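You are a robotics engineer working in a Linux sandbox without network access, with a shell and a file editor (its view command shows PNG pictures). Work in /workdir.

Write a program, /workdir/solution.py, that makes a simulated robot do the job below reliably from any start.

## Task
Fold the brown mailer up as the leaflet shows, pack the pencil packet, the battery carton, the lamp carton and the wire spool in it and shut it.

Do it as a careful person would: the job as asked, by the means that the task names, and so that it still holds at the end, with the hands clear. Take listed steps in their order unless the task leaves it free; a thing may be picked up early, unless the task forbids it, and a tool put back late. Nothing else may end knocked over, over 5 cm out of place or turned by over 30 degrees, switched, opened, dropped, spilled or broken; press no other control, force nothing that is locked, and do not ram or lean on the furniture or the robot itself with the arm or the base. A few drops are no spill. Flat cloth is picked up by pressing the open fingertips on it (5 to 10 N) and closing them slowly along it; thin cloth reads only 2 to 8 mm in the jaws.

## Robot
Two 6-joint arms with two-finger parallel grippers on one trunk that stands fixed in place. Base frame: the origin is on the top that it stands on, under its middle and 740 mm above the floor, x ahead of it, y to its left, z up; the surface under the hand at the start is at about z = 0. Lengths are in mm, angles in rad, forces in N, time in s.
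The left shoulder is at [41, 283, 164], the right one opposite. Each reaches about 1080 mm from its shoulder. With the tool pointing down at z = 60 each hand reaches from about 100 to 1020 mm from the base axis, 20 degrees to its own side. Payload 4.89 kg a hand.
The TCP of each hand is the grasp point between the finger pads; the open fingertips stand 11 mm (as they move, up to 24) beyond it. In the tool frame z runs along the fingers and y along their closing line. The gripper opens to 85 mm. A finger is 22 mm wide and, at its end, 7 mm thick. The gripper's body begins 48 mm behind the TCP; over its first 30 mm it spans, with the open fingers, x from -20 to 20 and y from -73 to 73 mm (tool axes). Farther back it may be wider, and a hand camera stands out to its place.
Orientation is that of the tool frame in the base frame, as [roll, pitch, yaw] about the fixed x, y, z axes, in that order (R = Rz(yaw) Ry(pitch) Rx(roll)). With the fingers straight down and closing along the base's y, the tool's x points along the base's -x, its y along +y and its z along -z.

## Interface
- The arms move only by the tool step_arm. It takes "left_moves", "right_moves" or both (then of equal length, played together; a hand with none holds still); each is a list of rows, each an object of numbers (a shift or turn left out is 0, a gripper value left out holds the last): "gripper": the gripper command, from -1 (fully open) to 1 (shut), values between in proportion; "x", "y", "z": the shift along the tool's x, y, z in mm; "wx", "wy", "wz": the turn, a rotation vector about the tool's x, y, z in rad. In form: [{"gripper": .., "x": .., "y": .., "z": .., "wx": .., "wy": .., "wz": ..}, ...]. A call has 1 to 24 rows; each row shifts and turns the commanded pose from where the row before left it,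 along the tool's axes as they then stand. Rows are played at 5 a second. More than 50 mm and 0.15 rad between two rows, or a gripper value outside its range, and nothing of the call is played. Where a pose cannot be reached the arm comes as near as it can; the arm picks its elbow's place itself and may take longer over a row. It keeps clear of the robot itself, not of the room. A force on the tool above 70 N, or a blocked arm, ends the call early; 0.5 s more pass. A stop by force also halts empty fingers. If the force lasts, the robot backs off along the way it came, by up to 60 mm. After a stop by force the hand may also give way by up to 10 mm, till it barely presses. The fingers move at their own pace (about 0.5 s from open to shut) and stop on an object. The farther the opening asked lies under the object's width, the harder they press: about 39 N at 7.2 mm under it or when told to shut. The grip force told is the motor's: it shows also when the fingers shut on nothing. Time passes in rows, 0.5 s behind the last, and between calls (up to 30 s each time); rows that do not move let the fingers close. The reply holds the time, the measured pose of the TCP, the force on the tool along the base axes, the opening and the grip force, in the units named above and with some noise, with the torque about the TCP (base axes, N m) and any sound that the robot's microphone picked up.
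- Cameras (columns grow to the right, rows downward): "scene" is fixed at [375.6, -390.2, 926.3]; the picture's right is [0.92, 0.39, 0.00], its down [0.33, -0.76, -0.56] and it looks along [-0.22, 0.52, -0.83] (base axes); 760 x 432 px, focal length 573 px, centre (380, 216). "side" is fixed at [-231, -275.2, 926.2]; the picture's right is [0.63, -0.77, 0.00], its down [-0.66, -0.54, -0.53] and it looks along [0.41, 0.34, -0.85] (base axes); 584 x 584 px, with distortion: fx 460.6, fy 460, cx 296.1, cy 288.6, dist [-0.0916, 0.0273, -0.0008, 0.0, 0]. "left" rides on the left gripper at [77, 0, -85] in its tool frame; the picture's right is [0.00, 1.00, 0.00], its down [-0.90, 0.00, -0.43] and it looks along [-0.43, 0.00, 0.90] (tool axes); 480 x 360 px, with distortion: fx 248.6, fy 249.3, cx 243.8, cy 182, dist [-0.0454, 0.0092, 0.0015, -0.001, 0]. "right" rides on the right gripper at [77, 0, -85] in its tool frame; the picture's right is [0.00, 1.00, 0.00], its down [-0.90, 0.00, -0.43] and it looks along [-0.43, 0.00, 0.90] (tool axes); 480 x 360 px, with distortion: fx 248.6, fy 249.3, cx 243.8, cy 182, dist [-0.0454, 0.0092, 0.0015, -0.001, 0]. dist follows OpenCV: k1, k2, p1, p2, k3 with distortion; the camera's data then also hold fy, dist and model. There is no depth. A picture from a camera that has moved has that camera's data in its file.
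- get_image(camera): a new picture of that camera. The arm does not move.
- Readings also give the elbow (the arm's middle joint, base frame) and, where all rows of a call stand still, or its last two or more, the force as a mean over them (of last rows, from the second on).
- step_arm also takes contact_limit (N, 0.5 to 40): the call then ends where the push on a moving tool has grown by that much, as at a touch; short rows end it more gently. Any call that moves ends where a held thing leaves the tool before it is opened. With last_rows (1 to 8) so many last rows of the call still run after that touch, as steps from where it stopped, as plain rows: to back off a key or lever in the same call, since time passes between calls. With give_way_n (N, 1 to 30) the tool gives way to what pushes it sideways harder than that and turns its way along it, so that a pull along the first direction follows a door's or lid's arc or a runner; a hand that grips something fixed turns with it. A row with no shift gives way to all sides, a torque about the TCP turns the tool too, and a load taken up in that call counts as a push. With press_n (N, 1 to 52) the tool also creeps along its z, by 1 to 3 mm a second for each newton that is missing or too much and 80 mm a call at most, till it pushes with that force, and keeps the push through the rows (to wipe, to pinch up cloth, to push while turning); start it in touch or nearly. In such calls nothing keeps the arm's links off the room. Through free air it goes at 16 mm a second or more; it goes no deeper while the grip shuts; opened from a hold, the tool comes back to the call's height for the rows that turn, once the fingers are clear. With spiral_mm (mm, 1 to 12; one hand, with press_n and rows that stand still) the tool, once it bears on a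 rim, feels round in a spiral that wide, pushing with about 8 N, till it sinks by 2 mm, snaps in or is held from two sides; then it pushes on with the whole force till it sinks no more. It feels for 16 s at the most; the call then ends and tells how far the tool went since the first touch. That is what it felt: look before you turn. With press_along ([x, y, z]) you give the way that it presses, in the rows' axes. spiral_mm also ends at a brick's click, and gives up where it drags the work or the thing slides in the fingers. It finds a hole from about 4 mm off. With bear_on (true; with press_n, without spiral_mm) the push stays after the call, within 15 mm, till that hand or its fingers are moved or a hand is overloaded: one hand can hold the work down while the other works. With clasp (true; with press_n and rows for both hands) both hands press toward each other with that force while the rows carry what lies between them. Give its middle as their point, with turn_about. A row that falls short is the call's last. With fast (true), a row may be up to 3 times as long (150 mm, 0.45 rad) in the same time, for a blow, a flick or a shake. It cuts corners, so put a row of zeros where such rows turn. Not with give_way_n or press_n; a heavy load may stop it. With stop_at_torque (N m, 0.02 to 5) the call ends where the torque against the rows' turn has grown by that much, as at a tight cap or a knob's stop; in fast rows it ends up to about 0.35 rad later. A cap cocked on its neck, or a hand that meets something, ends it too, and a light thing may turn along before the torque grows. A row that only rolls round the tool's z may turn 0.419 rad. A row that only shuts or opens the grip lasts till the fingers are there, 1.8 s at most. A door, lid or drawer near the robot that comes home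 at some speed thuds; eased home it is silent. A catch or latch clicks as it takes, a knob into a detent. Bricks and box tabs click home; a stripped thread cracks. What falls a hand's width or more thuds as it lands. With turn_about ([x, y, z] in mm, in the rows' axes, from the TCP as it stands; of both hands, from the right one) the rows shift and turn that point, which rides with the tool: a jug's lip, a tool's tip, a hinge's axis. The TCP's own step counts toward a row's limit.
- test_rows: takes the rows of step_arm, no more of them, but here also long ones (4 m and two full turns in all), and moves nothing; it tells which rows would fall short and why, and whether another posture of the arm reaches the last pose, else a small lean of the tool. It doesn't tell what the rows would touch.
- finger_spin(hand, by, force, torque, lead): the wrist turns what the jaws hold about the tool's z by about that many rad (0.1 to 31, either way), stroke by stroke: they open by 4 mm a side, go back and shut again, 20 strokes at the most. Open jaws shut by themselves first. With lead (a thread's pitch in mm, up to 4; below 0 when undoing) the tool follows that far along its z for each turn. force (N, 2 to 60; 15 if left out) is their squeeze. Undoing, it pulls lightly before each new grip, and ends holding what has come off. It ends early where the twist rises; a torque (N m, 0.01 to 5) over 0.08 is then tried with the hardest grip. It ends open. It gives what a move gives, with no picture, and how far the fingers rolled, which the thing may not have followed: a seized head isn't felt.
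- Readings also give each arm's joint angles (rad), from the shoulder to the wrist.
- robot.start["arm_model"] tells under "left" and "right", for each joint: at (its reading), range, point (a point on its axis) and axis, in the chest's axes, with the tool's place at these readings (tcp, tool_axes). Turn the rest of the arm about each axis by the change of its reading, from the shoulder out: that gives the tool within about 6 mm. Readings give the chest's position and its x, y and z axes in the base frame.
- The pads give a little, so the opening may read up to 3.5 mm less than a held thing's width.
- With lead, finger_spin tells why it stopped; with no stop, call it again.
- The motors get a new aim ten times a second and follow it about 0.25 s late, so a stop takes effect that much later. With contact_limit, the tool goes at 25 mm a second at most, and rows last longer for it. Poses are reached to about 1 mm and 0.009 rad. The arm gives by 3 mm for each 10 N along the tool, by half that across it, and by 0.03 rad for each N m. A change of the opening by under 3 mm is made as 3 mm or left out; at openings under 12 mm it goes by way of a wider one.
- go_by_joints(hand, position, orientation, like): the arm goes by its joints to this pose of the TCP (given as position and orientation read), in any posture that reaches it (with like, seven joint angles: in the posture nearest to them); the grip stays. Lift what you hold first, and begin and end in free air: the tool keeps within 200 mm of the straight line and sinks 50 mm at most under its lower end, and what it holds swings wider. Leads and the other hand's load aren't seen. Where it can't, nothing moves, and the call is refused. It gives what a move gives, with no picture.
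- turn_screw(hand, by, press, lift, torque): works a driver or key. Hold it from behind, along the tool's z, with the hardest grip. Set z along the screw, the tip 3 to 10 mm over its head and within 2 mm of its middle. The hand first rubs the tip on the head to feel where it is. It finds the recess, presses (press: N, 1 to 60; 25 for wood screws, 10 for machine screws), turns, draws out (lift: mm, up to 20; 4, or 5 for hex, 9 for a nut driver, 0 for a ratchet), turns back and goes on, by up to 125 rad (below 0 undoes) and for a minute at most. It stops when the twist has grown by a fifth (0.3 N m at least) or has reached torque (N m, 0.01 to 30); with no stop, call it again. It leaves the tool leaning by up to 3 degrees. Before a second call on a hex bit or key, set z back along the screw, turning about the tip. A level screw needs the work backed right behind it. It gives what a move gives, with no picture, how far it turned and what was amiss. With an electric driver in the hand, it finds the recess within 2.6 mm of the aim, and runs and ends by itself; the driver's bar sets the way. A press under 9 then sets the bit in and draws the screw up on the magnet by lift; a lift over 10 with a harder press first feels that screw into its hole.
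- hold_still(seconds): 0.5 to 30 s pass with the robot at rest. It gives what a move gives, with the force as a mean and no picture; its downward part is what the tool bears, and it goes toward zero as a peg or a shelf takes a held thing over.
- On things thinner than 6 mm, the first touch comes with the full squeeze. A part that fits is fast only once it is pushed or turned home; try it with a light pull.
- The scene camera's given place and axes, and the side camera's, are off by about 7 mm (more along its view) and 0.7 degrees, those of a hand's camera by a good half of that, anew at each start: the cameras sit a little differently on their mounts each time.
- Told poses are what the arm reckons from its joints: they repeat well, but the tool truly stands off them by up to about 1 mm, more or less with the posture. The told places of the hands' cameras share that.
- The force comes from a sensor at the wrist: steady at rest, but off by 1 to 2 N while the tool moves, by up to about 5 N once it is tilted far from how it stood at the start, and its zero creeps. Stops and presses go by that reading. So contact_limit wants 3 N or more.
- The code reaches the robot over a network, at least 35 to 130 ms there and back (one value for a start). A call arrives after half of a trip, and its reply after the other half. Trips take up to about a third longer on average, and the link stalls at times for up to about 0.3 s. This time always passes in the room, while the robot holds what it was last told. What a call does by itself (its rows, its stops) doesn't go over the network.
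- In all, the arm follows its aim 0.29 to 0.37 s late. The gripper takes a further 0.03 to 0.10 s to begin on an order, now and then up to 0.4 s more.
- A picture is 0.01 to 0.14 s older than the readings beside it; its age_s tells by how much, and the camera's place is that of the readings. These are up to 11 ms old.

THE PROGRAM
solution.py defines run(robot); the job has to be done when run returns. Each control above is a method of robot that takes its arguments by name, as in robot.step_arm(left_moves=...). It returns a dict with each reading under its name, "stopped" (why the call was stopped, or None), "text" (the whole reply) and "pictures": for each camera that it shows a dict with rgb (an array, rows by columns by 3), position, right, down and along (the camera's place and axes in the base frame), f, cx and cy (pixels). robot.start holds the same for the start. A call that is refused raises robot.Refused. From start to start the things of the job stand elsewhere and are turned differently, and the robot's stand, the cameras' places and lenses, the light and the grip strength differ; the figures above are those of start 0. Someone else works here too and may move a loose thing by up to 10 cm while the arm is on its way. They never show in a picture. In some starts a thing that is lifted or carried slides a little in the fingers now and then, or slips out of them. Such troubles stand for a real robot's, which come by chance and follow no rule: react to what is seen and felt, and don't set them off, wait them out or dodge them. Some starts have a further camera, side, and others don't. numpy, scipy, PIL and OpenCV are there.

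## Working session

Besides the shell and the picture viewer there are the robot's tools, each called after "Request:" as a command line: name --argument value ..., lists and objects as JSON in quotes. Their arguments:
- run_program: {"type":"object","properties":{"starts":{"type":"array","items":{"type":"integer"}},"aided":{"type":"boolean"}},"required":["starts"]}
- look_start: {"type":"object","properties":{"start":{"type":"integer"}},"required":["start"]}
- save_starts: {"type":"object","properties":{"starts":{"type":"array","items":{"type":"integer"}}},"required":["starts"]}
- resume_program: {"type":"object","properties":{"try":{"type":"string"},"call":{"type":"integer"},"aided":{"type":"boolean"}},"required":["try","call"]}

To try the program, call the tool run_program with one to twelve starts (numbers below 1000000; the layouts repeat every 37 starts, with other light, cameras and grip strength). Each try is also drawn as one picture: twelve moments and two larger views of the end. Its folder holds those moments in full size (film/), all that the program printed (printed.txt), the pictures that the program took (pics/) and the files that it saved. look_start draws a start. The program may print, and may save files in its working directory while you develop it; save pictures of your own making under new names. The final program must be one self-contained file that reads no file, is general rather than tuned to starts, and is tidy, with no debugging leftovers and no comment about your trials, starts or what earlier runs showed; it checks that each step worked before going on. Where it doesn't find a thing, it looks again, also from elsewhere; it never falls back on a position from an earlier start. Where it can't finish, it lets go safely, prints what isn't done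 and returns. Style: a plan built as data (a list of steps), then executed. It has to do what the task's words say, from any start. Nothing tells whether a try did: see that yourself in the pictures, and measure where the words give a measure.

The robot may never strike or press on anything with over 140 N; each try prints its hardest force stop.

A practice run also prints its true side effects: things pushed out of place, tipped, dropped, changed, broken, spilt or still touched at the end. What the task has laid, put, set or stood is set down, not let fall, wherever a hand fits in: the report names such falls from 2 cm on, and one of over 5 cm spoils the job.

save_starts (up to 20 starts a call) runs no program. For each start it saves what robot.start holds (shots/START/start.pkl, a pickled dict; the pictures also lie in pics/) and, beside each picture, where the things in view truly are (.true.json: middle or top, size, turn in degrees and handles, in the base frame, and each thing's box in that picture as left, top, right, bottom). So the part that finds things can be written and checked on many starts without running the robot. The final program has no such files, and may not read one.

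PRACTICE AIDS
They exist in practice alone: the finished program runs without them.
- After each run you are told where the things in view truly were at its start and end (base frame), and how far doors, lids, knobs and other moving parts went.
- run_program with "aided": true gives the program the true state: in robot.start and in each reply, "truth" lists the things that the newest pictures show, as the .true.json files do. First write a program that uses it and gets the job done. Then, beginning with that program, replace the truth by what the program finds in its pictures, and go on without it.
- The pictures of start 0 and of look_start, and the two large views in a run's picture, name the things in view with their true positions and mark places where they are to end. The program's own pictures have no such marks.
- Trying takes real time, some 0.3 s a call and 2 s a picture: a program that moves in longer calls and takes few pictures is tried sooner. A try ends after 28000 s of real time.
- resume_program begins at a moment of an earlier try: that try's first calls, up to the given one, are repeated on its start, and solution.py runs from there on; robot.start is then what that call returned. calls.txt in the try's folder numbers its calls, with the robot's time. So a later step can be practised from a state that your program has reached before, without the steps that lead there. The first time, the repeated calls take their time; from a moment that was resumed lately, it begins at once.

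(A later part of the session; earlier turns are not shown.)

View /workdir/tmp/sc0.png

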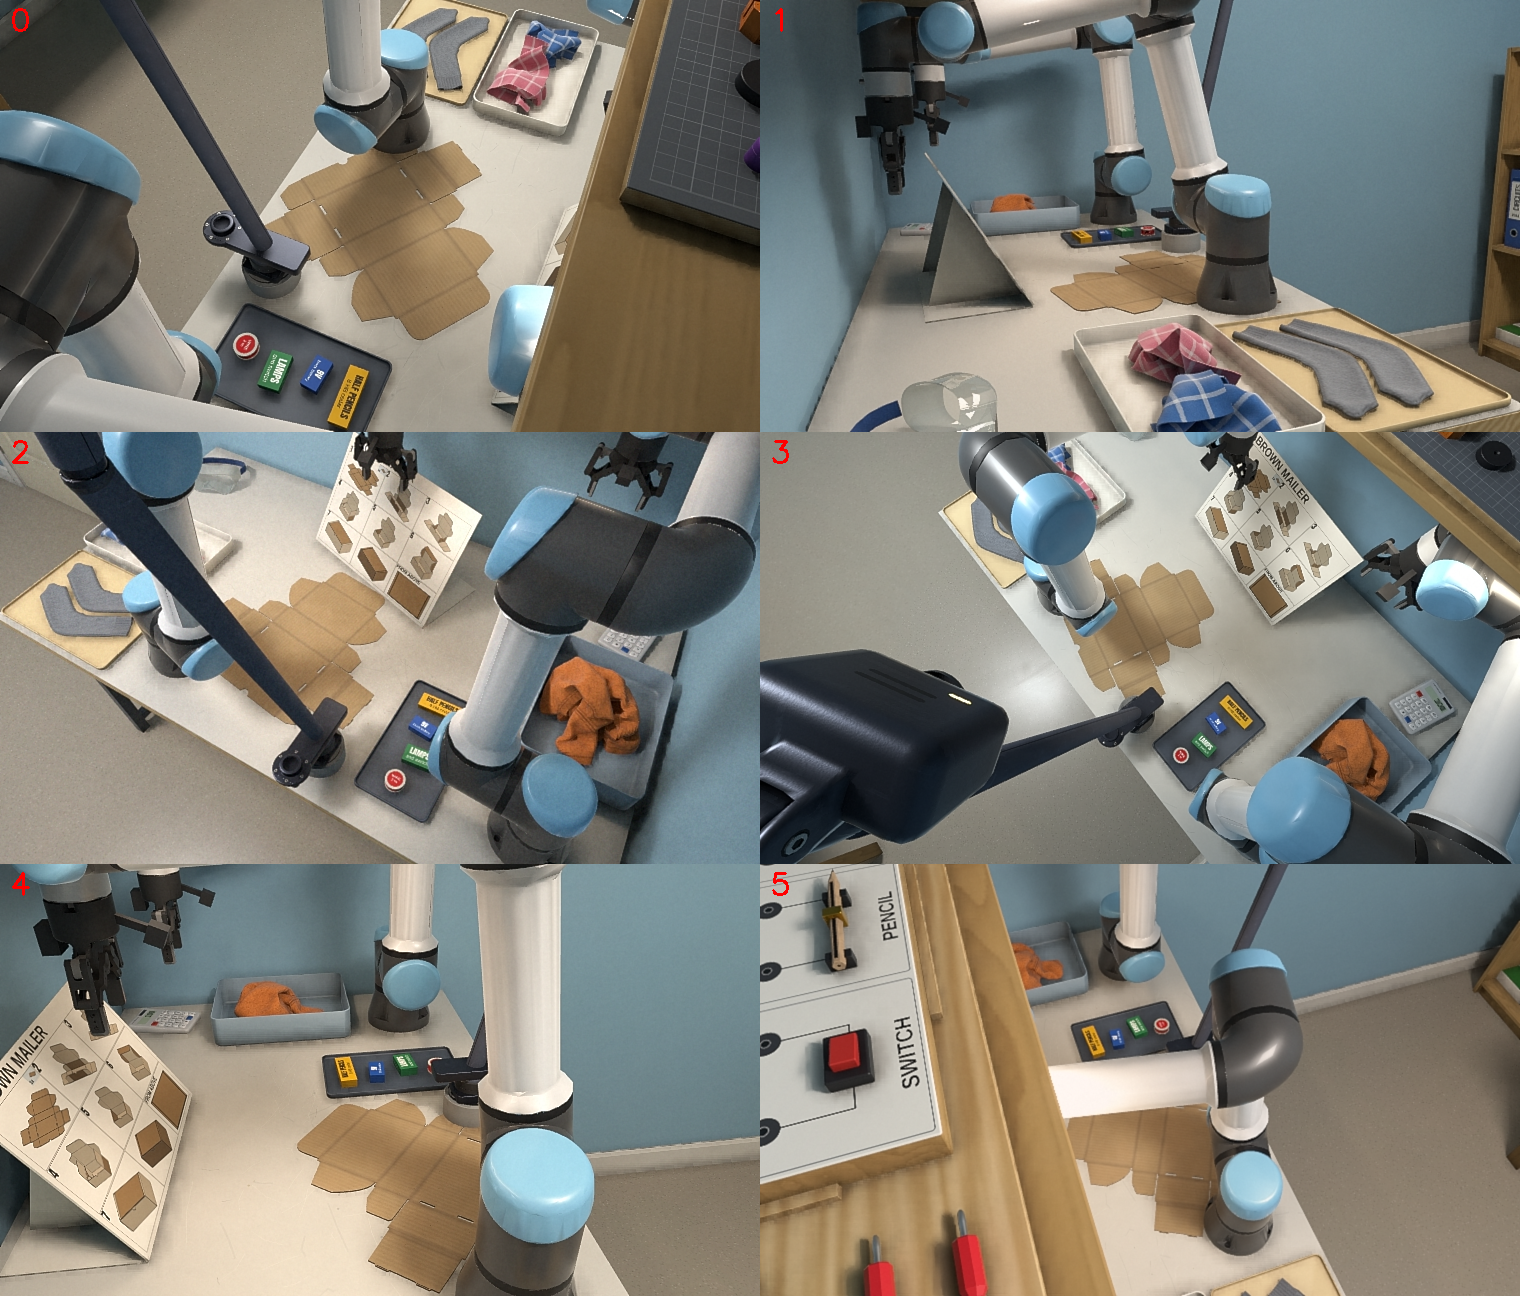

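View /workdir/tmp/sc6.png

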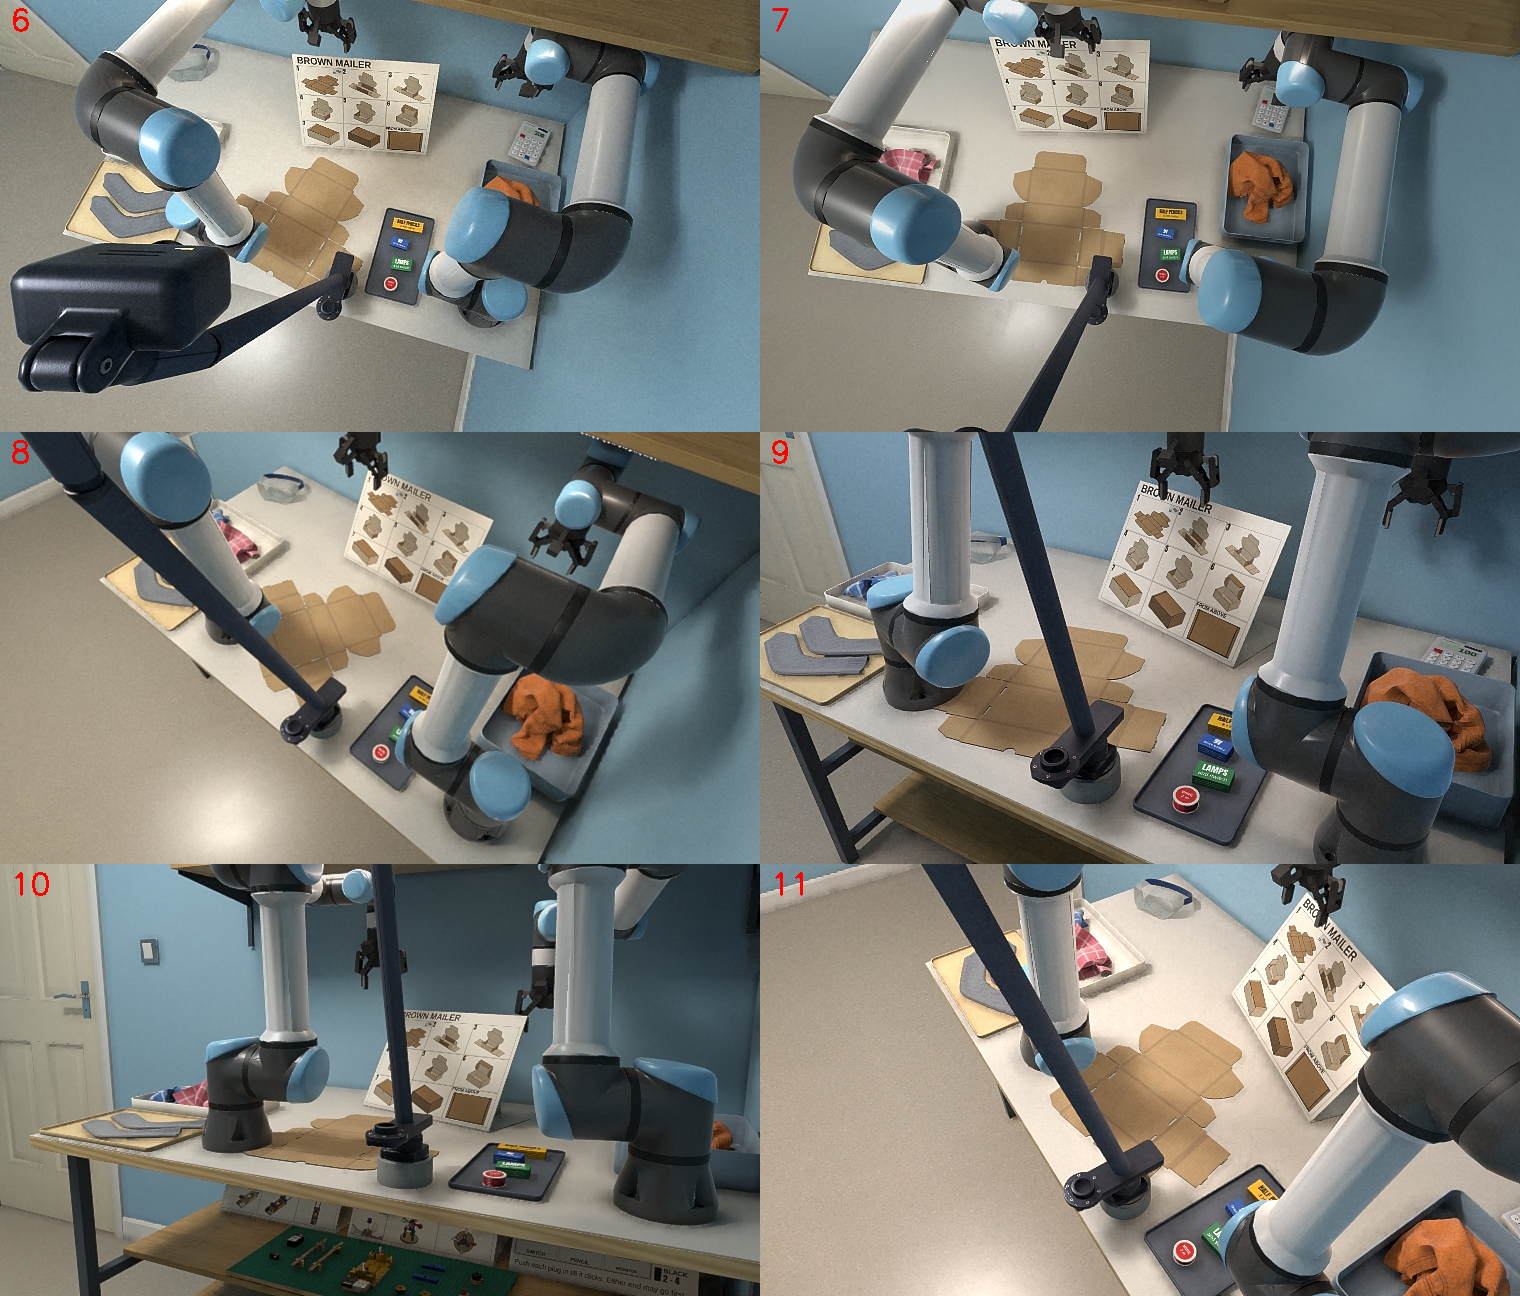

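```bash
cd /workdir; python3 -c "import mujoco; print(mujoco.__version__)"; python3 - <<'E'
import pkgutil
print([m.name for m in pkgutil.iter_modules() if 'site-packages' in getattr(m.module_finder,'path','')])
E
python3 -c "
import json,glob
seen=set()
for s in range(20):
    T={}
    for f in glob.glob(f'shots/{s}/pics/*.true.json'):
        for t in json.load(open(f))['things']: T[t['name']]=t
    if s in (2,8,3):
      print(s)
      for n,t in T.items():
        if 'brown' in n: print({k:v for k,v in t.items() if k!='box'})
"
```

```text
3.10.0
['OpenGL', 'PIL', 'absl', 'etils', 'fsspec', 'glfw', 'importlib_resources', 'mujoco', 'numpy', 'scipy', 'typing_extensions', 'zipp']
2
{'name': 'brown mailer', 'centre': [158.0, 210.0, 2.0], 'size': [196.0, 118.0, 3.0], 'yaw': -99.0, 'tilt': 0, 'foot_top_z': [0.0, 3.0]}
{'name': 'brown mailer inside', 'top': [162.0, 209.0, 3.0], 'size': [152.0, 91.0], 'yaw': -99.0}
{'name': 'brown mailer tuck flap', 'centre': [420.0, 169.0, 2.0], 'handles': [[439.0, 166.0, 2.0]], 'moves': 'turns', 'axis': [-0.15, -0.99, 0.0], 'pivot': [392.0, 173.0, 2.0], 'now': -0.0, 'shut_open': [90.0, 0.0]}
{'name': 'brown mailer lid', 'centre': [335.0, 182.0, 2.0], 'moves': 'turns', 'axis': [-0.15, -0.99, 0.0], 'pivot': [279.0, 191.0, 2.0], 'now': -0.0, 'shut_open': [90.0, 0.0]}
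{'name': 'brown mailer left lid wing', 'centre': [353.0, 291.0, 2.0], 'handles': [[368.0, 312.0, 2.0]], 'moves': 'turns', 'axis': [0.99, -0.15, 0.0], 'pivot': [347.0, 268.0, 2.0], 'now': 0.0, 'shut_open': [90.0, 0.0]}
{'name': 'brown mailer right lid wing', 'centre': [319.0, 73.0, 2.0], 'handles': [[327.0, 49.0, 2.0]], 'moves': 'turns', 'axis': [-0.99, 0.15, 0.0], 'pivot': [320.0, 96.0, 2.0], 'now': 0.0, 'shut_open': [90.0, 0.0]}
{'name': 'brown mailer back wall', 'centre': [248.0, 196.0, 2.0], 'moves': 'turns', 'axis': [-0.15, -0.99, 0.0], 'pivot': [216.0, 201.0, 2.0], 'now': -0.0, 'shut_open': [90.0, 0.0]}
{'name': 'brown mailer left back ear', 'centre': [265.0, 316.0, 2.0], 'handles': [[264.0, 337.0, 2.0]], 'moves': 'turns', 'axis': [0.99, -0.15, 0.0], 'pivot': [263.0, 290.0, 2.0], 'now': 0.0, 'shut_open': [90.0, 0.0]}
{'name': 'brown mailer right back ear', 'centre': [227.0, 76.0, 2.0], 'handles': [[220.0, 57.0, 2.0]], 'moves': 'turns', 'axis': [-0.99, 0.15, 0.0], 'pivot': [233.0, 102.0, 2.0], 'now': 0.0, 'shut_open': [90.0, 0.0]}
3
{'name': 'brown mailer', 'centre': [104.0, 230.0, 2.0], 'size': [196.0, 118.0, 3.0], 'yaw': -104.0, 'tilt': 0, 'foot_top_z': [0.0, 3.0]}
{'name': 'brown mailer inside', 'top': [108.0, 229.0, 3.0], 'size': [152.0, 91.0], 'yaw': -104.0}
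{'name': 'brown mailer tuck flap', 'centre': [361.0, 167.0, 2.0], 'handles': [[380.0, 162.0, 2.0]], 'moves': 'turns', 'axis': [-0.24, -0.97, 0.0], 'pivot': [333.0, 174.0, 2.0], 'now': -0.0, 'shut_open': [90.0, 0.0]}
{'name': 'brown mailer left lid wing', 'centre': [305.0, 294.0, 2.0], 'handles': [[322.0, 313.0, 2.0]], 'moves': 'turns', 'axis': [0.97, -0.24, 0.0], 'pivot': [297.0, 272.0, 2.0], 'now': 0.0, 'shut_open': [90.0, 0.0]}
{'name': 'brown mailer lid', 'centre': [278.0, 187.0, 2.0], 'moves': 'turns', 'axis': [-0.24, -0.97, 0.0], 'pivot': [222.0, 201.0, 2.0], 'now': -0.0, 'shut_open': [90.0, 0.0]}
{'name': 'brown mailer left back ear', 'centre': [219.0, 327.0, 2.0], 'handles': [[220.0, 348.0, 2.0]], 'moves': 'turns', 'axis': [0.97, -0.24, 0.0], 'pivot': [215.0, 300.0, 2.0], 'now': 0.0, 'shut_open': [90.0, 0.0]}
{'name': 'brown mailer back wall', 'centre': [192.0, 208.0, 2.0], 'moves': 'turns', 'axis': [-0.24, -0.97, 0.0], 'pivot': [161.0, 216.0, 2.0], 'now': -0.0, 'shut_open': [90.0, 0.0]}
{'name': 'brown mailer right lid wing', 'centre': [252.0, 80.0, 2.0], 'handles': [[259.0, 55.0, 2.0]], 'moves': 'turns', 'axis': [-0.97, 0.24, 0.0], 'pivot': [256.0, 103.0, 2.0], 'now': 0.0, 'shut_open': [90.0, 0.0]}
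8
{'name': 'brown mailer', 'centre': [142.0, 238.0, 2.0], 'size': [196.0, 118.0, 3.0], 'yaw': -119.0, 'tilt': 0, 'foot_top_z': [0.0, 3.0]}
{'name': 'brown mailer inside', 'top': [146.0, 236.0, 3.0], 'size': [152.0, 91.0], 'yaw': -119.0}
{'name': 'brown mailer left lid wing', 'centre': [353.0, 247.0, 2.0], 'handles': [[375.0, 261.0, 2.0]], 'moves': 'turns', 'axis': [0.87, -0.49, 0.0], 'pivot': [340.0, 227.0, 2.0], 'now': 0.0, 'shut_open': [90.0, 0.0]}
{'name': 'brown mailer tuck flap', 'centre': [374.0, 109.0, 2.0], 'handles': [[391.0, 99.0, 2.0]], 'moves': 'turns', 'axis': [-0.49, -0.87, 0.0], 'pivot': [349.0, 123.0, 2.0], 'now': -0.0, 'shut_open': [90.0, 0.0]}
{'name': 'brown mailer left back ear', 'centre': [279.0, 300.0, 2.0], 'handles': [[286.0, 320.0, 2.0]], 'moves': 'turns', 'axis': [0.87, -0.49, 0.0], 'pivot': [268.0, 276.0, 2.0], 'now': 0.0, 'shut_open': [90.0, 0.0]}
{'name': 'brown mailer lid', 'centre': [299.0, 151.0, 2.0], 'moves': 'turns', 'axis': [-0.49, -0.87, 0.0], 'pivot': [249.0, 178.0, 2.0], 'now': -0.0, 'shut_open': [90.0, 0.0]}
{'name': 'brown mailer back wall', 'centre': [222.0, 194.0, 2.0], 'moves': 'turns', 'axis': [-0.49, -0.87, 0.0], 'pivot': [194.0, 209.0, 2.0], 'now': -0.0, 'shut_open': [90.0, 0.0]}
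{'name': 'brown mailer left inner wall', 'centre': [239.0, 412.0, 2.0], 'handles': [[250.0, 432.0, 2.0]], 'moves': 'turns', 'axis': [0.87, -0.49, 0.0], 'pivot': [224.0, 385.0, 2.0], 'now': 0.0, 'shut_open': [90.0, 0.0]}
```

```bash
cd /workdir; mkdir -p dev; cat > dev/base0.py <<'E'
import numpy as np, cv2, pickle
from scipy.spatial.transform import Rotation as Rot
def rpy(o): return Rot.from_euler('xyz',o).as_matrix()
def pose(r,h): return np.array(r[h+'_position'],float), rpy(r[h+'_orientation'])
def frame(z,y):
    z=np.array(z,float); z/=np.linalg.norm(z); y=np.array(y,float); y-=z*(y@z); y/=np.linalg.norm(y)
    return np.column_stack([np.cross(y,z),y,z])
def rows_to(p0,R0,p1,R1,step=45,turn=0.14,grip=None):
    w=Rot.from_matrix(R0.T@R1).as_rotvec()
    n=int(max(1,np.ceil(np.linalg.norm(p1-p0)/step),np.ceil(np.linalg.norm(w)/turn)))
    rows=[];R=R0
    for i in range(n):
        d=R.T@(p1-p0)/n
        r=dict(x=d[0],y=d[1],z=d[2],wx=w[0]/n,wy=w[1]/n,wz=w[2]/n)
        if grip is not None: r['gripper']=grip
        rows.append({k:float(v) for k,v in r.items()}); R=R@Rot.from_rotvec(w/n).as_matrix()
    return rows
class B:
    def __init__(s,robot): s.robot=robot; s.r=robot.start; s.n=0
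    def go(s,h,p,R,grip=None,**kw):
        p0,R0=pose(s.r,h); rows=rows_to(p0,R0,np.array(p,float),R,grip=grip)
        for i in range(0,len(rows),24):
            s.r=s.robot.step_arm(**{h+'_moves':rows[i:i+24]},**kw)
        p1,R1=pose(s.r,h)
        print(h,'err',np.round(p1-p,1),np.round(Rot.from_matrix(R1@R.T).as_rotvec(),3),s.r['stopped'],s.r[h+'_joint angles'],s.r['clock'])
        return s.r
    def pic(s,cam,name):
        r=s.robot.get_image(camera=cam)
        pickle.dump(r,open(name+'.pkl','wb'))
        cv2.imwrite(name+'.png',r['pictures'][cam]['rgb'][:,:,::-1])
        return r
E
cat dev/base0.py > solution.py; cat >> solution.py <<'E'
def camR(along,down):
    # tool frame for camera optical axis and picture-down
    a=np.array(along,float); a/=np.linalg.norm(a); d=np.array(down,float); d-=a*(d@a); d/=np.linalg.norm(d)
    C=np.column_stack([np.cross(d,a),d,a])
    Ct=np.column_stack([[0,1,0],[-0.9035,0,-0.4286],[-0.4286,0,0.9035]])
    return C@Ct.T
def run(robot):
    b=B(robot)
    print(robot.start.keys())
    print([m for m in dir(robot) if not m.startswith('_')])
    D=frame([0,0,-1],[0,1,0])
    r=b.go('left',[400,220,330],D); print(r['text']); print(r['pictures'].keys())
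    # leaflet views
    R=camR([1,0,-0.8],[0.8,0,1])
    for i,(y,x,z) in enumerate([(150,290,330),(260,380,290),(140,380,290),(20,380,290),(260,330,210),(140,330,210),(20,330,210)]):
        b.go('left',np.array([x,y,z])-R@np.array([77,0,-85]),R); b.pic('left',f'leaf{i}')
    R=camR([0,0,-1],[1,0,0])
    b.go('left',[330,150,300],D)
    for i,(x,y,z) in enumerate([(250,130,420),(250,100,260)]):
        b.go('left',np.array([x,y,z])-R@np.array([77,0,-85]),R); b.pic('left',f'blank{i}')
    b.pic('scene','sc')
E
```

```text
(no output)
```

Request:
run_program --starts '[0]' --aided true

```text
start 0: the program ran to its end; ended at 18 s after 21 calls; force stops 0; side effects: none; picture: runs/002_start0/film.png
truly, at the start (base frame, mm): brown mailer middle [96.0, 219.0, 2.0], turned -126.0 degrees; pencil packet middle [222.0, -148.0, 13.0], turned -87.0 degrees; brown mailer inside top [99.0, 216.0, 3.0], turned -126.0 degrees; battery carton middle [160.0, -137.0, 14.0], turned -95.0 degrees; lamp carton middle [97.0, -159.0, 13.0], turned -84.0 degrees; wire spool middle [32.0, -142.0, 14.0], turned -90.0 degrees; mailer leaflet middle [535.0, 141.0, 133.0], turned -93.0 degrees; brown mailer left lid wing middle [307.0, 202.0, 2.0], turned to 0.0 degrees (shut 90.0, open 0.0); grey work board middle [555.0, 155.0, 700.0], turned -90.0 degrees; brown mailer tuck flap middle [311.0, 63.0, 2.0], turned to -0.0 degrees (shut 90.0, open 0.0); spindle cap middle [475.0, -131.0, 700.0], turned 90.0 degrees; locking disc middle [475.0, -73.0, 696.0], turned -90.0 degrees; brown mailer left back ear middle [240.0, 264.0, 2.0], turned to 0.0 degrees (shut 90.0, open 0.0); orange t-shirt middle [359.0, -441.0, 39.0], its own corners (two of the hem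, then the upper outer ends) [[419.0, -417.0, 5.0], [368.0, -464.0, 5.0], [251.0, -431.0, 5.0], [334.0, -402.0, 5.0]], the middle of its top edge [343.0, -419.0, 80.0], 17% lying open; brown mailer lid middle [242.0, 113.0, 2.0], turned to -0.0 degrees (shut 90.0, open 0.0); rotor hub middle [475.0, -15.0, 701.0], turned -90.0 degrees
truly, at the end (base frame, mm): brown mailer middle [96.0, 219.0, 2.0], turned -126.0 degrees; pencil packet middle [222.0, -148.0, 13.0], turned -87.0 degrees; brown mailer inside top [99.0, 216.0, 3.0], turned -126.0 degrees; battery carton middle [160.0, -137.0, 14.0], turned -95.0 degrees; lamp carton middle [97.0, -159.0, 13.0], turned -84.0 degrees; wire spool middle [32.0, -142.0, 14.0], turned -90.0 degrees; brown mailer lid middle [242.0, 113.0, 2.0], turned to -0.0 degrees (shut 90.0, open 0.0); brown mailer tuck flap middle [311.0, 63.0, 2.0], turned to -0.0 degrees (shut 90.0, open 0.0); brown mailer left lid wing middle [307.0, 202.0, 2.0], turned to 0.0 degrees (shut 90.0, open 0.0); brown mailer right lid wing middle [177.0, 24.0, 2.0], turned to 0.0 degrees (shut 90.0, open 0.0); brown mailer back wall middle [170.0, 165.0, 2.0], turned to -0.0 degrees (shut 90.0, open 0.0); brown mailer left back ear middle [240.0, 264.0, 2.0], turned to 0.0 degrees (shut 90.0, open 0.0); brown mailer right back ear middle [97.0, 68.0, 2.0], turned to 0.0 degrees (shut 90.0, open 0.0); mailer leaflet middle [535.0, 141.0, 133.0], turned -93.0 degrees; brown mailer left outer wall middle [172.0, 324.0, 2.0], turned to -0.0 degrees (shut 90.0, open 0.0); brown mailer right outer wall middle [20.0, 113.0, 2.0], turned to -0.0 degrees (shut 90.0, open 0.0)
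truly, parts that move: brown mailer left lid wing turns from 90 (shut) to 0 (open) degrees: 0 at the start, 0 to 0 on the way, 0 at the end; brown mailer tuck flap turns from 90 (shut) to 0 (open) degrees: -0 at the start, -0 to -0 on the way, -0 at the end; brown mailer left back ear turns from 90 (shut) to 0 (open) degrees: 0 at the start, 0 to 0 on the way, 0 at the end; brown mailer lid turns from 90 (shut) to 0 (open) degrees: -0 at the start, -0 to -0 on the way, -0 at the end; brown mailer back wall turns from 90 (shut) to 0 (open) degrees: -0 at the start, -0 to -0 on the way, -0 at the end; brown mailer left wall top turns from 90 (shut) to 0 (open) degrees: 0 at the start, 0 to 0 on the way, 0 at the end; brown mailer left inner wall turns from 90 (shut) to 0 (open) degrees: 0 at the start, 0 to 0 on the way, 0 at the end; brown mailer right lid wing turns from 90 (shut) to 0 (open) degrees: 0 at the start, 0 to 0 on the way, 0 at the end
dict_keys(['stopped', 'text', 'clock', 'left_position', 'left_orientation', 'left_force', 'left_ft_torque', 'left_gripper_width', 'left_finger_force', 'left_joint angles', 'left_elbow', 'right_position', 'right_orientation', 'right_force', 'right_ft_torque', 'right_gripper_width', 'right_finger_force', 'right_joint angles', 'right_elbow', 'chest position', 'chest axes', 'truth', 'pictures', 'arm_model'])
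['Refused', 'start']
left err [-0.3  0.5 -0.2] [ 0.001 -0.002  0.002] None [0.185, -0.291, 0.0, 1.861, 1.571, 1.571, 0.185] 1.4
clock: 1.4
left_position: [399.7, 220.5, 329.8]
left_orientation: [3.141, 0.002, -3.14]
left_force: [-0.2, 0.0, 0.2]
left_ft_torque: [0.03, -0.02, 0.0]
left_gripper_width: 85.2
left_finger_force: 0.1
left_joint angles: [0.185, -0.291, 0.0, 1.861, 1.571, 1.571, 0.185]
left_elbow: [-61.0, 435.2, 570.9]
right_position: [534.6, -167.3, 301.0]
right_orientation: [3.141, -0.002, -3.14]
right_force: [0.2, -0.1, -0.1]
right_ft_torque: [0.02, 0.03, 0.01]
right_gripper_width: 85.2
right_finger_force: 0.2
right_joint angles: [0.237, 0.075, 0.0, 1.611, 1.684, 1.571, 0.234]
right_elbow: [89.0, -405.9, 588.2]
left joints allow a turn about the tool's z of: [3.142, -2.793]
chest position: [0.1, -0.2, 164.0]
chest axes: [[1.0, 0.0001, 0.0], [-0.0001, 1.0, 0.0], [0.0, 0.0, 1.0]]
dict_keys([])
left err [0.1 0.1 0.4] [-0.001  0.006 -0.001] None [0.473, -0.342, 0.0, 2.164, 2.227, 1.766, 0.433] 2.9
left err [ 0.1 -0.5 -0.1] [-0.001 -0.001 -0.004] None [0.079, -0.286, 0.0, 2.251, 2.419, 1.602, 0.068] 4.6
left err [0.6 0.1 0.2] [ 0.005 -0.001  0.008] None [0.401, -0.101, 0.0, 2.1, 2.419, 1.751, 0.37] 6.0
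left err [-0.8  0.6 -0.1] [ 0.005 -0.002 -0.001] None [0.634, 0.101, 0.0, 1.887, 2.361, 1.836, 0.581] 7.4
left err [ 1.2 -0.8 -1.6] [-0.01   0.001 -0.006] None [0.087, -0.291, 0.0, 2.492, 2.653, 1.597, 0.077] 9.7
left err [ 0.5 -0.1 -0.8] [ 0.004 -0.001  0.004] None [0.456, -0.075, 0.0, 2.316, 2.653, 1.77, 0.417] 11.1
left err [-0.2 -0.5  0.4] [ 0.004 -0.001  0.004] None [0.698, 0.134, 0.0, 2.077, 2.566, 1.862, 0.649] 12.5
left err [0.8 1.6 0. ] [-0.011 -0.002 -0.005] None [0.417, -0.326, 0.0, 1.962, 1.641, 1.562, 0.41] 14.3
left err [ 0.4 -0.2  0.3] [ 0.005  0.002 -0.003] None [0.417, -0.155, 0.0, 1.765, 1.196, 1.401, 0.38] 15.9
left err [-0.   0.6  0.2] [-0.003  0.002  0.005] None [0.475, -0.007, 0.0, 2.059, 1.653, 1.37, 0.436] 17.9
```

```bash
cd /workdir; ls -R runs/002_start0 | head -80; cat runs/002_start0/calls.txt | cut -c1-200| head -30; python3 -c "
import cv2,numpy as np
d='runs/002_start0/'
ims=[cv2.imread(d+f'leaf{i}.png') for i in range(7)]+[cv2.imread(d+f'blank{i}.png') for i in range(2)]
ims=[cv2.rotate(i,cv2.ROTATE_180) for i in ims]
cv2.imwrite('tmp/a.png',np.vstack([np.hstack(ims[i:i+3]) for i in (0,3,6)]))
"
```

```text
runs/002_start0:
blank0.pkl
blank0.png
blank1.pkl
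blank1.png
calls.txt
film
film.png
leaf0.pkl
leaf0.png
leaf1.pkl
leaf1.png
leaf2.pkl
leaf2.png
leaf3.pkl
leaf3.png
leaf4.pkl
leaf4.png
leaf5.pkl
leaf5.png
leaf6.pkl
leaf6.png
pics
printed.txt
sc.pkl
sc.png
solution.py

runs/002_start0/film:
00_0s.png
01_0s.png
02_6s.png
03_6s.png
04_11s.png
05_11s.png
06_18s.png
07_18s.png
08_18s.png
09_18s.png
10_18s.png
11_18s.png

runs/002_start0/pics:
000_left.json
000_left.png
000_right.json
000_right.png
000_scene.json
000_scene.png
000_side.json
000_side.png
003_left.json
003_left.png
005_left.json
005_left.png
008_left.json
008_left.png
010_left.json
010_left.png
012_left.json
012_left.png
015_left.json
015_left.png
017_left.json
017_left.png
020_left.json
020_left.png
023_left.json
023_left.png
024_scene.json
024_scene.png
1 1.4 s step_arm
2 2.9 s step_arm
3 3.0 s get_image
4 4.6 s step_arm
5 4.6 s get_image
6 6.0 s step_arm
7 6.0 s get_image
8 7.4 s step_arm
9 7.4 s get_image
10 9.7 s step_arm
11 9.7 s get_image
12 11.1 s step_arm
13 11.2 s get_image
14 12.5 s step_arm
15 12.6 s get_image
16 14.3 s step_arm
17 15.9 s step_arm
18 15.9 s get_image
19 17.9 s step_arm
20 18.0 s get_image
21 18.0 s get_image
```

View /workdir/tmp/a.png

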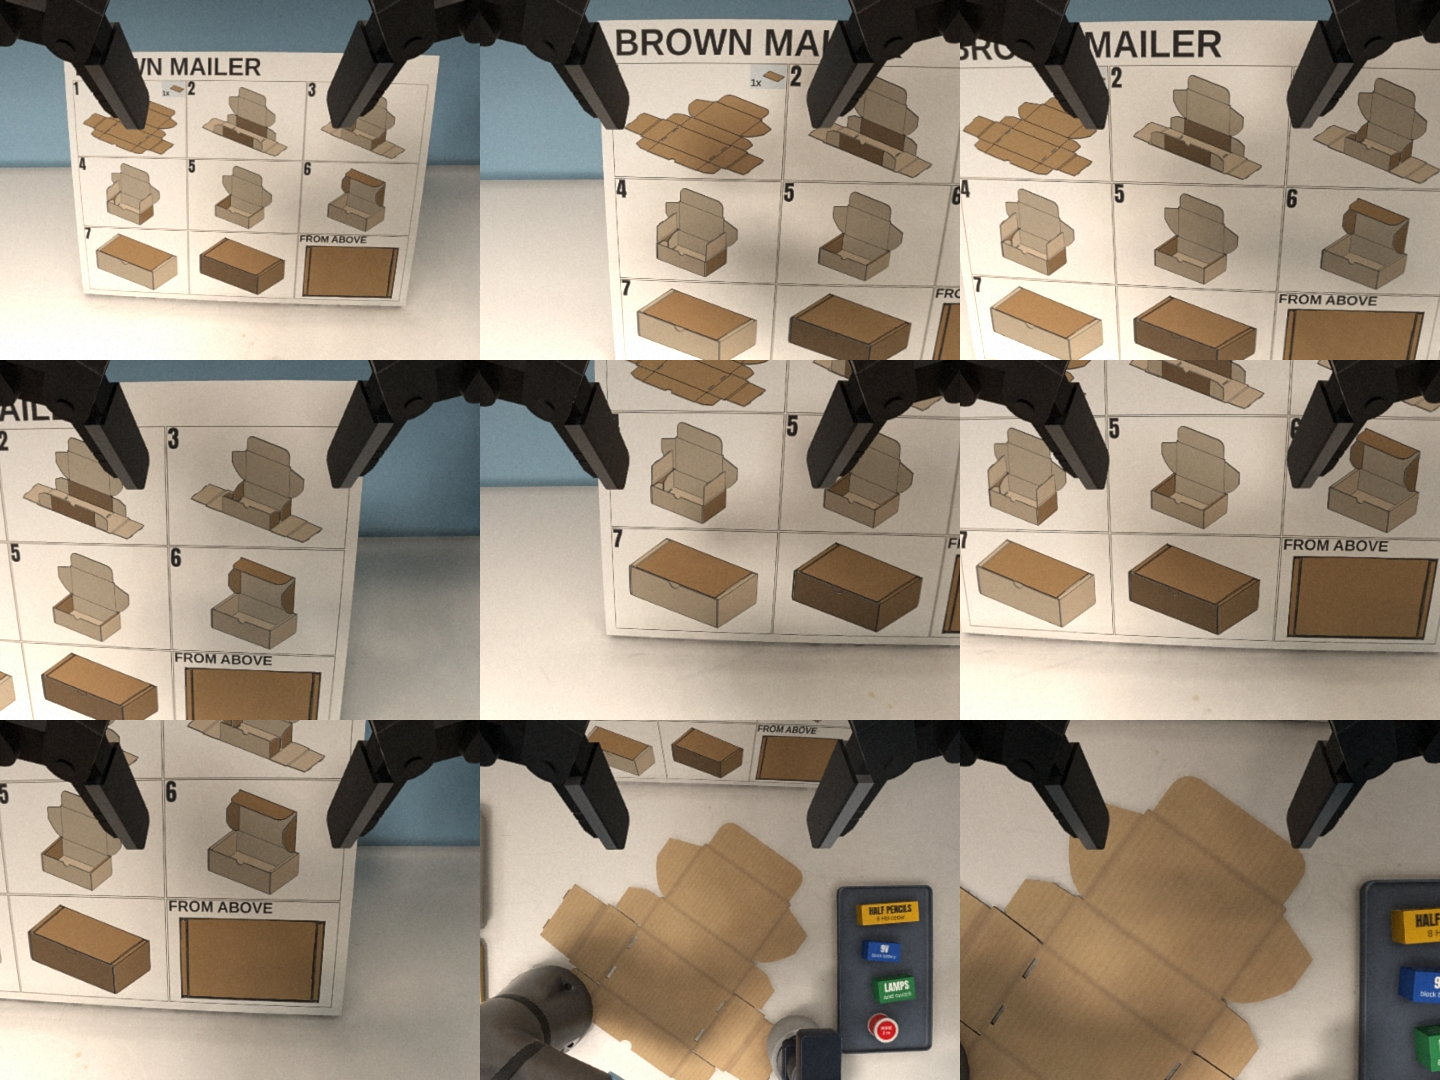

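```bash
cd /workdir; python3 -c "
import cv2,numpy as np
d='runs/002_start0/'
L=lambda n:cv2.rotate(cv2.imread(d+n+'.png'),cv2.ROTATE_180)
def c(im,x,y,w=160,h=120): return cv2.resize(im[y:y+h,x:x+w],None,fx=3,fy=3,interpolation=cv2.INTER_CUBIC)
a=[c(L('leaf1'),135,65),c(L('leaf2'),160,65),c(L('leaf3'),170,70),c(L('leaf4'),130,55),c(L('leaf5'),155,55),c(L('leaf6'),170,60)]
cv2.imwrite('tmp/a.png',np.vstack([np.hstack(a[:3]),np.hstack(a[3:])]))
import pickle
r=pickle.load(open(d+'blank0.pkl','rb'))
for t in r['truth']: print(t)
"
```

```text
{'name': 'brown mailer', 'centre': [96.0, 219.0, 2.0], 'size': [196.0, 118.0, 3.0], 'yaw': -126.0, 'tilt': 0, 'foot_top_z': [0.0, 3.0]}
{'name': 'pencil packet', 'centre': [222.0, -148.0, 13.0], 'size': [94.0, 32.0, 17.0], 'yaw': -87.0, 'tilt': 0, 'foot_top_z': [4.0, 21.0]}
{'name': 'brown mailer inside', 'top': [99.0, 216.0, 3.0], 'size': [152.0, 91.0], 'yaw': -126.0}
{'name': 'battery carton', 'centre': [160.0, -137.0, 14.0], 'size': [53.0, 30.0, 19.0], 'yaw': -95.0, 'tilt': 0, 'foot_top_z': [4.0, 23.0]}
{'name': 'lamp carton', 'centre': [97.0, -159.0, 13.0], 'size': [60.0, 36.0, 18.0], 'yaw': -84.0, 'tilt': 0, 'foot_top_z': [4.0, 22.0]}
{'name': 'wire spool', 'centre': [32.0, -142.0, 14.0], 'size': [40.0, 40.0, 19.0], 'yaw': -90.0, 'tilt': 0, 'foot_top_z': [4.0, 23.0]}
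{'name': 'brown mailer lid', 'centre': [242.0, 113.0, 2.0], 'moves': 'turns', 'axis': [-0.59, -0.81, 0.0], 'pivot': [195.0, 147.0, 2.0], 'now': -0.0, 'shut_open': [90.0, 0.0]}
{'name': 'brown mailer tuck flap', 'centre': [311.0, 63.0, 2.0], 'handles': [[327.0, 52.0, 2.0]], 'moves': 'turns', 'axis': [-0.59, -0.81, 0.0], 'pivot': [288.0, 80.0, 2.0], 'now': -0.0, 'shut_open': [90.0, 0.0]}
{'name': 'brown mailer left lid wing', 'centre': [307.0, 202.0, 2.0], 'handles': [[330.0, 214.0, 2.0]], 'moves': 'turns', 'axis': [0.81, -0.59, 0.0], 'pivot': [291.0, 185.0, 2.0], 'now': 0.0, 'shut_open': [90.0, 0.0]}
{'name': 'brown mailer back wall', 'centre': [170.0, 165.0, 2.0], 'moves': 'turns', 'axis': [-0.59, -0.81, 0.0], 'pivot': [144.0, 184.0, 2.0], 'now': -0.0, 'shut_open': [90.0, 0.0]}
{'name': 'mailer leaflet', 'centre': [535.0, 141.0, 133.0], 'size': [420.0, 193.0, 265.0], 'yaw': -93.0, 'tilt': 0, 'foot_top_z': [0.0, 265.0]}
{'name': 'brown mailer left back ear', 'centre': [240.0, 264.0, 2.0], 'handles': [[248.0, 284.0, 2.0]], 'moves': 'turns', 'axis': [0.81, -0.59, 0.0], 'pivot': [226.0, 242.0, 2.0], 'now': 0.0, 'shut_open': [90.0, 0.0]}
{'name': 'brown mailer right lid wing', 'centre': [177.0, 24.0, 2.0], 'handles': [[174.0, -2.0, 2.0]], 'moves': 'turns', 'axis': [-0.81, 0.59, 0.0], 'pivot': [189.0, 44.0, 2.0], 'now': 0.0, 'shut_open': [90.0, 0.0]}
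{'name': 'brown mailer right back ear', 'centre': [97.0, 68.0, 2.0], 'handles': [[82.0, 54.0, 2.0]], 'moves': 'turns', 'axis': [-0.81, 0.59, 0.0], 'pivot': [114.0, 88.0, 2.0], 'now': 0.0, 'shut_open': [90.0, 0.0]}
{'name': 'brown mailer left outer wall', 'centre': [172.0, 324.0, 2.0], 'moves': 'turns', 'axis': [0.81, -0.59, 0.0], 'pivot': [154.0, 298.0, 2.0], 'now': -0.0, 'shut_open': [90.0, 0.0]}
{'name': 'brown mailer left wall top', 'centre': [193.0, 352.0, 2.0], 'moves': 'turns', 'axis': [0.81, -0.59, 0.0], 'pivot': [191.0, 349.0, 2.0], 'now': 0.0, 'shut_open': [90.0, 0.0]}
```

View /workdir/tmp/a.png

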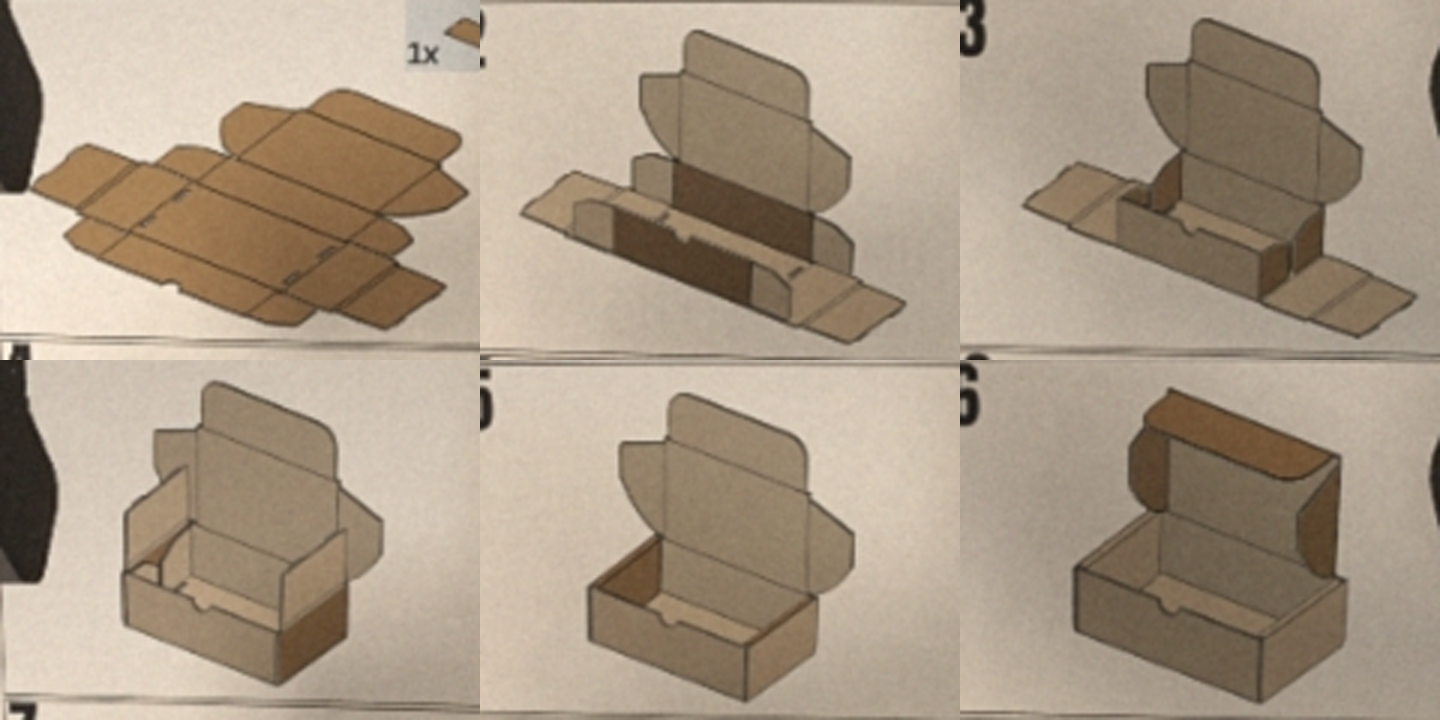

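```bash
cd /workdir; cat > dev/kin.py <<'E'
import numpy as np, pickle
from scipy.spatial.transform import Rotation as Rot
def rv(w):
    t=np.sqrt(w@w)
    if t<1e-12: return np.eye(3)
    k=w/t; K=np.array([[0,-k[2],k[1]],[k[2],0,-k[0]],[-k[1],k[0],0]])
    return np.eye(3)+np.sin(t)*K+(1-np.cos(t))*K@K
IDX=[0,1,3,4,5,6]
class Arm:
    def __init__(s,m,chest=(0,0,164)):
        s.at=np.array(m['at'])[IDX]; s.rng=np.array(m['range'])[IDX]
        s.pt=np.array(m['point'])[IDX]+chest; s.ax=np.array(m['axis'])[IDX]; s.ax/=np.linalg.norm(s.ax,axis=1)[:,None]
        s.tcp=np.array(m['tcp'])+chest; s.R=Rot.from_matrix(np.array(m['tool_axes']).T).as_matrix()
    def fk(s,q):
        R=np.eye(3);t=np.zeros(3);P=[];A=[]
        for i in range(6):
            P.append(R@s.pt[i]+t);A.append(R@s.ax[i])
            Q=rv(s.ax[i]*(q[i]-s.at[i])); t=R@(s.pt[i]-Q@s.pt[i])+t; R=R@Q
        return R@s.tcp+t,R@s.R,np.array(P),np.array(A)
    def ik(s,p,R,q,it=60):
        q=np.array(q,float)
        for k in range(it):
            p1,R1,P,A=s.fk(q); e=np.r_[(p-p1)/300,Rot.from_matrix(R@R1.T).as_rotvec()]
            if e@e<1e-9: break
            J=np.vstack([np.cross(A,p1-P).T/300,A.T])
            d=np.linalg.solve(J.T@J+1e-4*np.eye(6),J.T@e); m=abs(d).max()
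            q+=d*min(1,0.3/m)
        return q,np.sqrt(e@e)
    def margin(s,q): return np.minimum(q-s.rng[:,0],s.rng[:,1]-q)
if __name__=='__main__':
    d=pickle.load(open('/workdir/shots/0/start.pkl','rb'))
    np.set_printoptions(precision=2,suppress=True)
    D=np.diag([-1.,1,-1])
    for h in ('left','right'):
        a=Arm(d['arm_model'][h])
        for p in [(100,200,10),(50,200,10),(0,200,10),(100,280,10),(200,200,10),(200,100,10),(300,100,10),(30,-150,10)]:
            q,e=a.ik(np.array(p,float),D,a.at)
            print(h,p,q,round(e,4),a.margin(q).min().round(2),a.fk(q)[2][2:].round(0).tolist())
E
python3 dev/kin.py
cat dev/base0.py > solution.py; cat >> solution.py <<'E'
def camR(along,down):
    a=np.array(along,float); a/=np.linalg.norm(a); d=np.array(down,float); d-=a*(d@a); d/=np.linalg.norm(d)
    C=np.column_stack([np.cross(d,a),d,a])
    Ct=np.column_stack([[0,1,0],[-0.9035,0,-0.4286],[-0.4286,0,0.9035]])
    return C@Ct.T
def run(robot):
    b=B(robot)
    D=frame([0,0,-1],[0,1,0])
    b.go('left',[540,160,340],D)
    b.go('left',[400,220,340],D)
    R=camR([0,0,-1],[1,0,0])
    for i,(x,y,z) in enumerate([(250,200,400),(400,170,200),(340,290,200),(300,80,200),(230,60,200),(160,90,220),(160,200,200),(260,200,200),(260,350,220),(230,430,300)]):
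        b.go('left',np.array([x,y,z])-R@np.array([77,0,-85]),R); b.pic('left',f'blank{i}')
    b.go('left',[350,200,250],D)
    b.go('left',[350,100,250],D,grip=1)
    b.pic('left','shut')
    b.go('right',[400,-200,300],D)
    # right camera looks at left gripper
    R=camR([0,1,-0.1],[0,0,1])
    b.go('right',np.array([350,-100,300])-R@np.array([77,0,-85])+[0,-30,0],R); b.pic('right','g0')
    for i,(g,a) in enumerate([(1,0.8),(1,1.57),(0,1.57),(-1,1.57)]):
        b.go('left',[350,100,250],Rot.from_rotvec([0,0,a]).as_matrix()@D,grip=g); b.r=robot.hold_still(seconds=0.5);print(b.r['left_gripper_width']); b.pic('right',f'g{i+1}')
E
```

```text
left (100, 200, 10) [ 0.75 -0.42  2.86  2.44  1.57  0.75] 0.0 0.0 [[-72.0, 533.0, 552.0], [113.0, 361.0, 252.0], [27.0, 268.0, 252.0], [100.0, 200.0, 152.0]]
left (50, 200, 10) [ 0.96 -0.44  2.87  2.43  1.57  0.96] 0.0 -0.01 [[-50.0, 566.0, 548.0], [97.0, 355.0, 252.0], [-7.0, 282.0, 252.0], [50.0, 200.0, 152.0]]
left (0, 200, 10) [ 1.21 -0.39  2.85  2.46  1.57  1.21] 0.0 0.01 [[-4.0, 569.0, 557.0], [83.0, 338.0, 252.0], [-35.0, 294.0, 252.0], [0.0, 200.0, 152.0]]
left (100, 280, 10) [ 0.12 -1.57  2.91  1.34  1.57  0.12] 0.0 -0.05 [[-363.0, 466.0, 164.0], [16.0, 418.0, 252.0], [1.0, 292.0, 252.0], [100.0, 280.0, 152.0]]
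left (200, 200, 10) [ 0.46 -0.22  2.78  2.56  1.57  0.46] 0.0 0.09 [[-26.0, 455.0, 579.0], [167.0, 358.0, 252.0], [111.0, 245.0, 252.0], [200.0, 200.0, 152.0]]
left (200, 100, 10) [0.76 0.05 2.55 2.6  1.57 0.76] 0.0 0.31 [[71.0, 400.0, 588.0], [216.0, 261.0, 252.0], [128.0, 169.0, 252.0], [200.0, 100.0, 152.0]]
left (300, 100, 10) [0.59 0.16 2.42 2.58 1.57 0.59] 0.0 0.44 [[113.0, 377.0, 584.0], [287.0, 261.0, 252.0], [217.0, 155.0, 252.0], [300.0, 100.0, 152.0]]
left (30, -150, 10) [1.39 0.47 1.94 2.41 1.57 1.39] 0.0 0.92 [[88.0, 230.0, 543.0], [136.0, -28.0, 252.0], [12.0, -52.0, 252.0], [30.0, -150.0, 152.0]]
right (100, 200, 10) [1.29 0.56 1.78 2.34 1.57 1.29] 0.0 1.08 [[116.0, -202.0, 525.0], [194.0, 69.0, 252.0], [72.0, 104.0, 252.0], [100.0, 200.0, 152.0]]
right (50, 200, 10) [1.37 0.56 1.79 2.34 1.57 1.37] 0.0 1.08 [[98.0, -199.0, 525.0], [154.0, 77.0, 252.0], [30.0, 102.0, 252.0], [50.0, 200.0, 152.0]]
right (0, 200, 10) [1.45 0.56 1.78 2.34 1.57 1.45] 0.0 1.09 [[80.0, -195.0, 524.0], [114.0, 85.0, 252.0], [-12.0, 101.0, 252.0], [0.0, 200.0, 152.0]]
right (100, 280, 10) [1.32 0.7  1.51 2.22 1.57 1.32] 0.0 1.25 [[121.0, -152.0, 488.0], [198.0, 152.0, 252.0], [75.0, 183.0, 252.0], [100.0, 280.0, 152.0]]
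right (200, 200, 10) [1.14 0.58 1.74 2.32 1.57 1.14] 0.0 1.13 [[152.0, -205.0, 519.0], [273.0, 56.0, 252.0], [158.0, 109.0, 252.0], [200.0, 200.0, 152.0]]
right (200, 100, 10) [1.06 0.41 2.03 2.45 1.57 1.06] 0.0 0.83 [[138.0, -268.0, 553.0], [261.0, -50.0, 252.0], [151.0, 13.0, 252.0], [200.0, 100.0, 152.0]]
right (300, 100, 10) [0.9  0.47 1.93 2.4  1.57 0.9 ] 0.0 0.93 [[174.0, -264.0, 542.0], [338.0, -57.0, 252.0], [238.0, 22.0, 252.0], [300.0, 100.0, 152.0]]
right (30, -150, 10) [ 1.17 -0.18  2.75  2.57  1.57  1.17] 0.0 0.11 [[24.0, -486.0, 582.0], [107.0, -292.0, 252.0], [-9.0, -242.0, 252.0], [30.0, -150.0, 152.0]]
```

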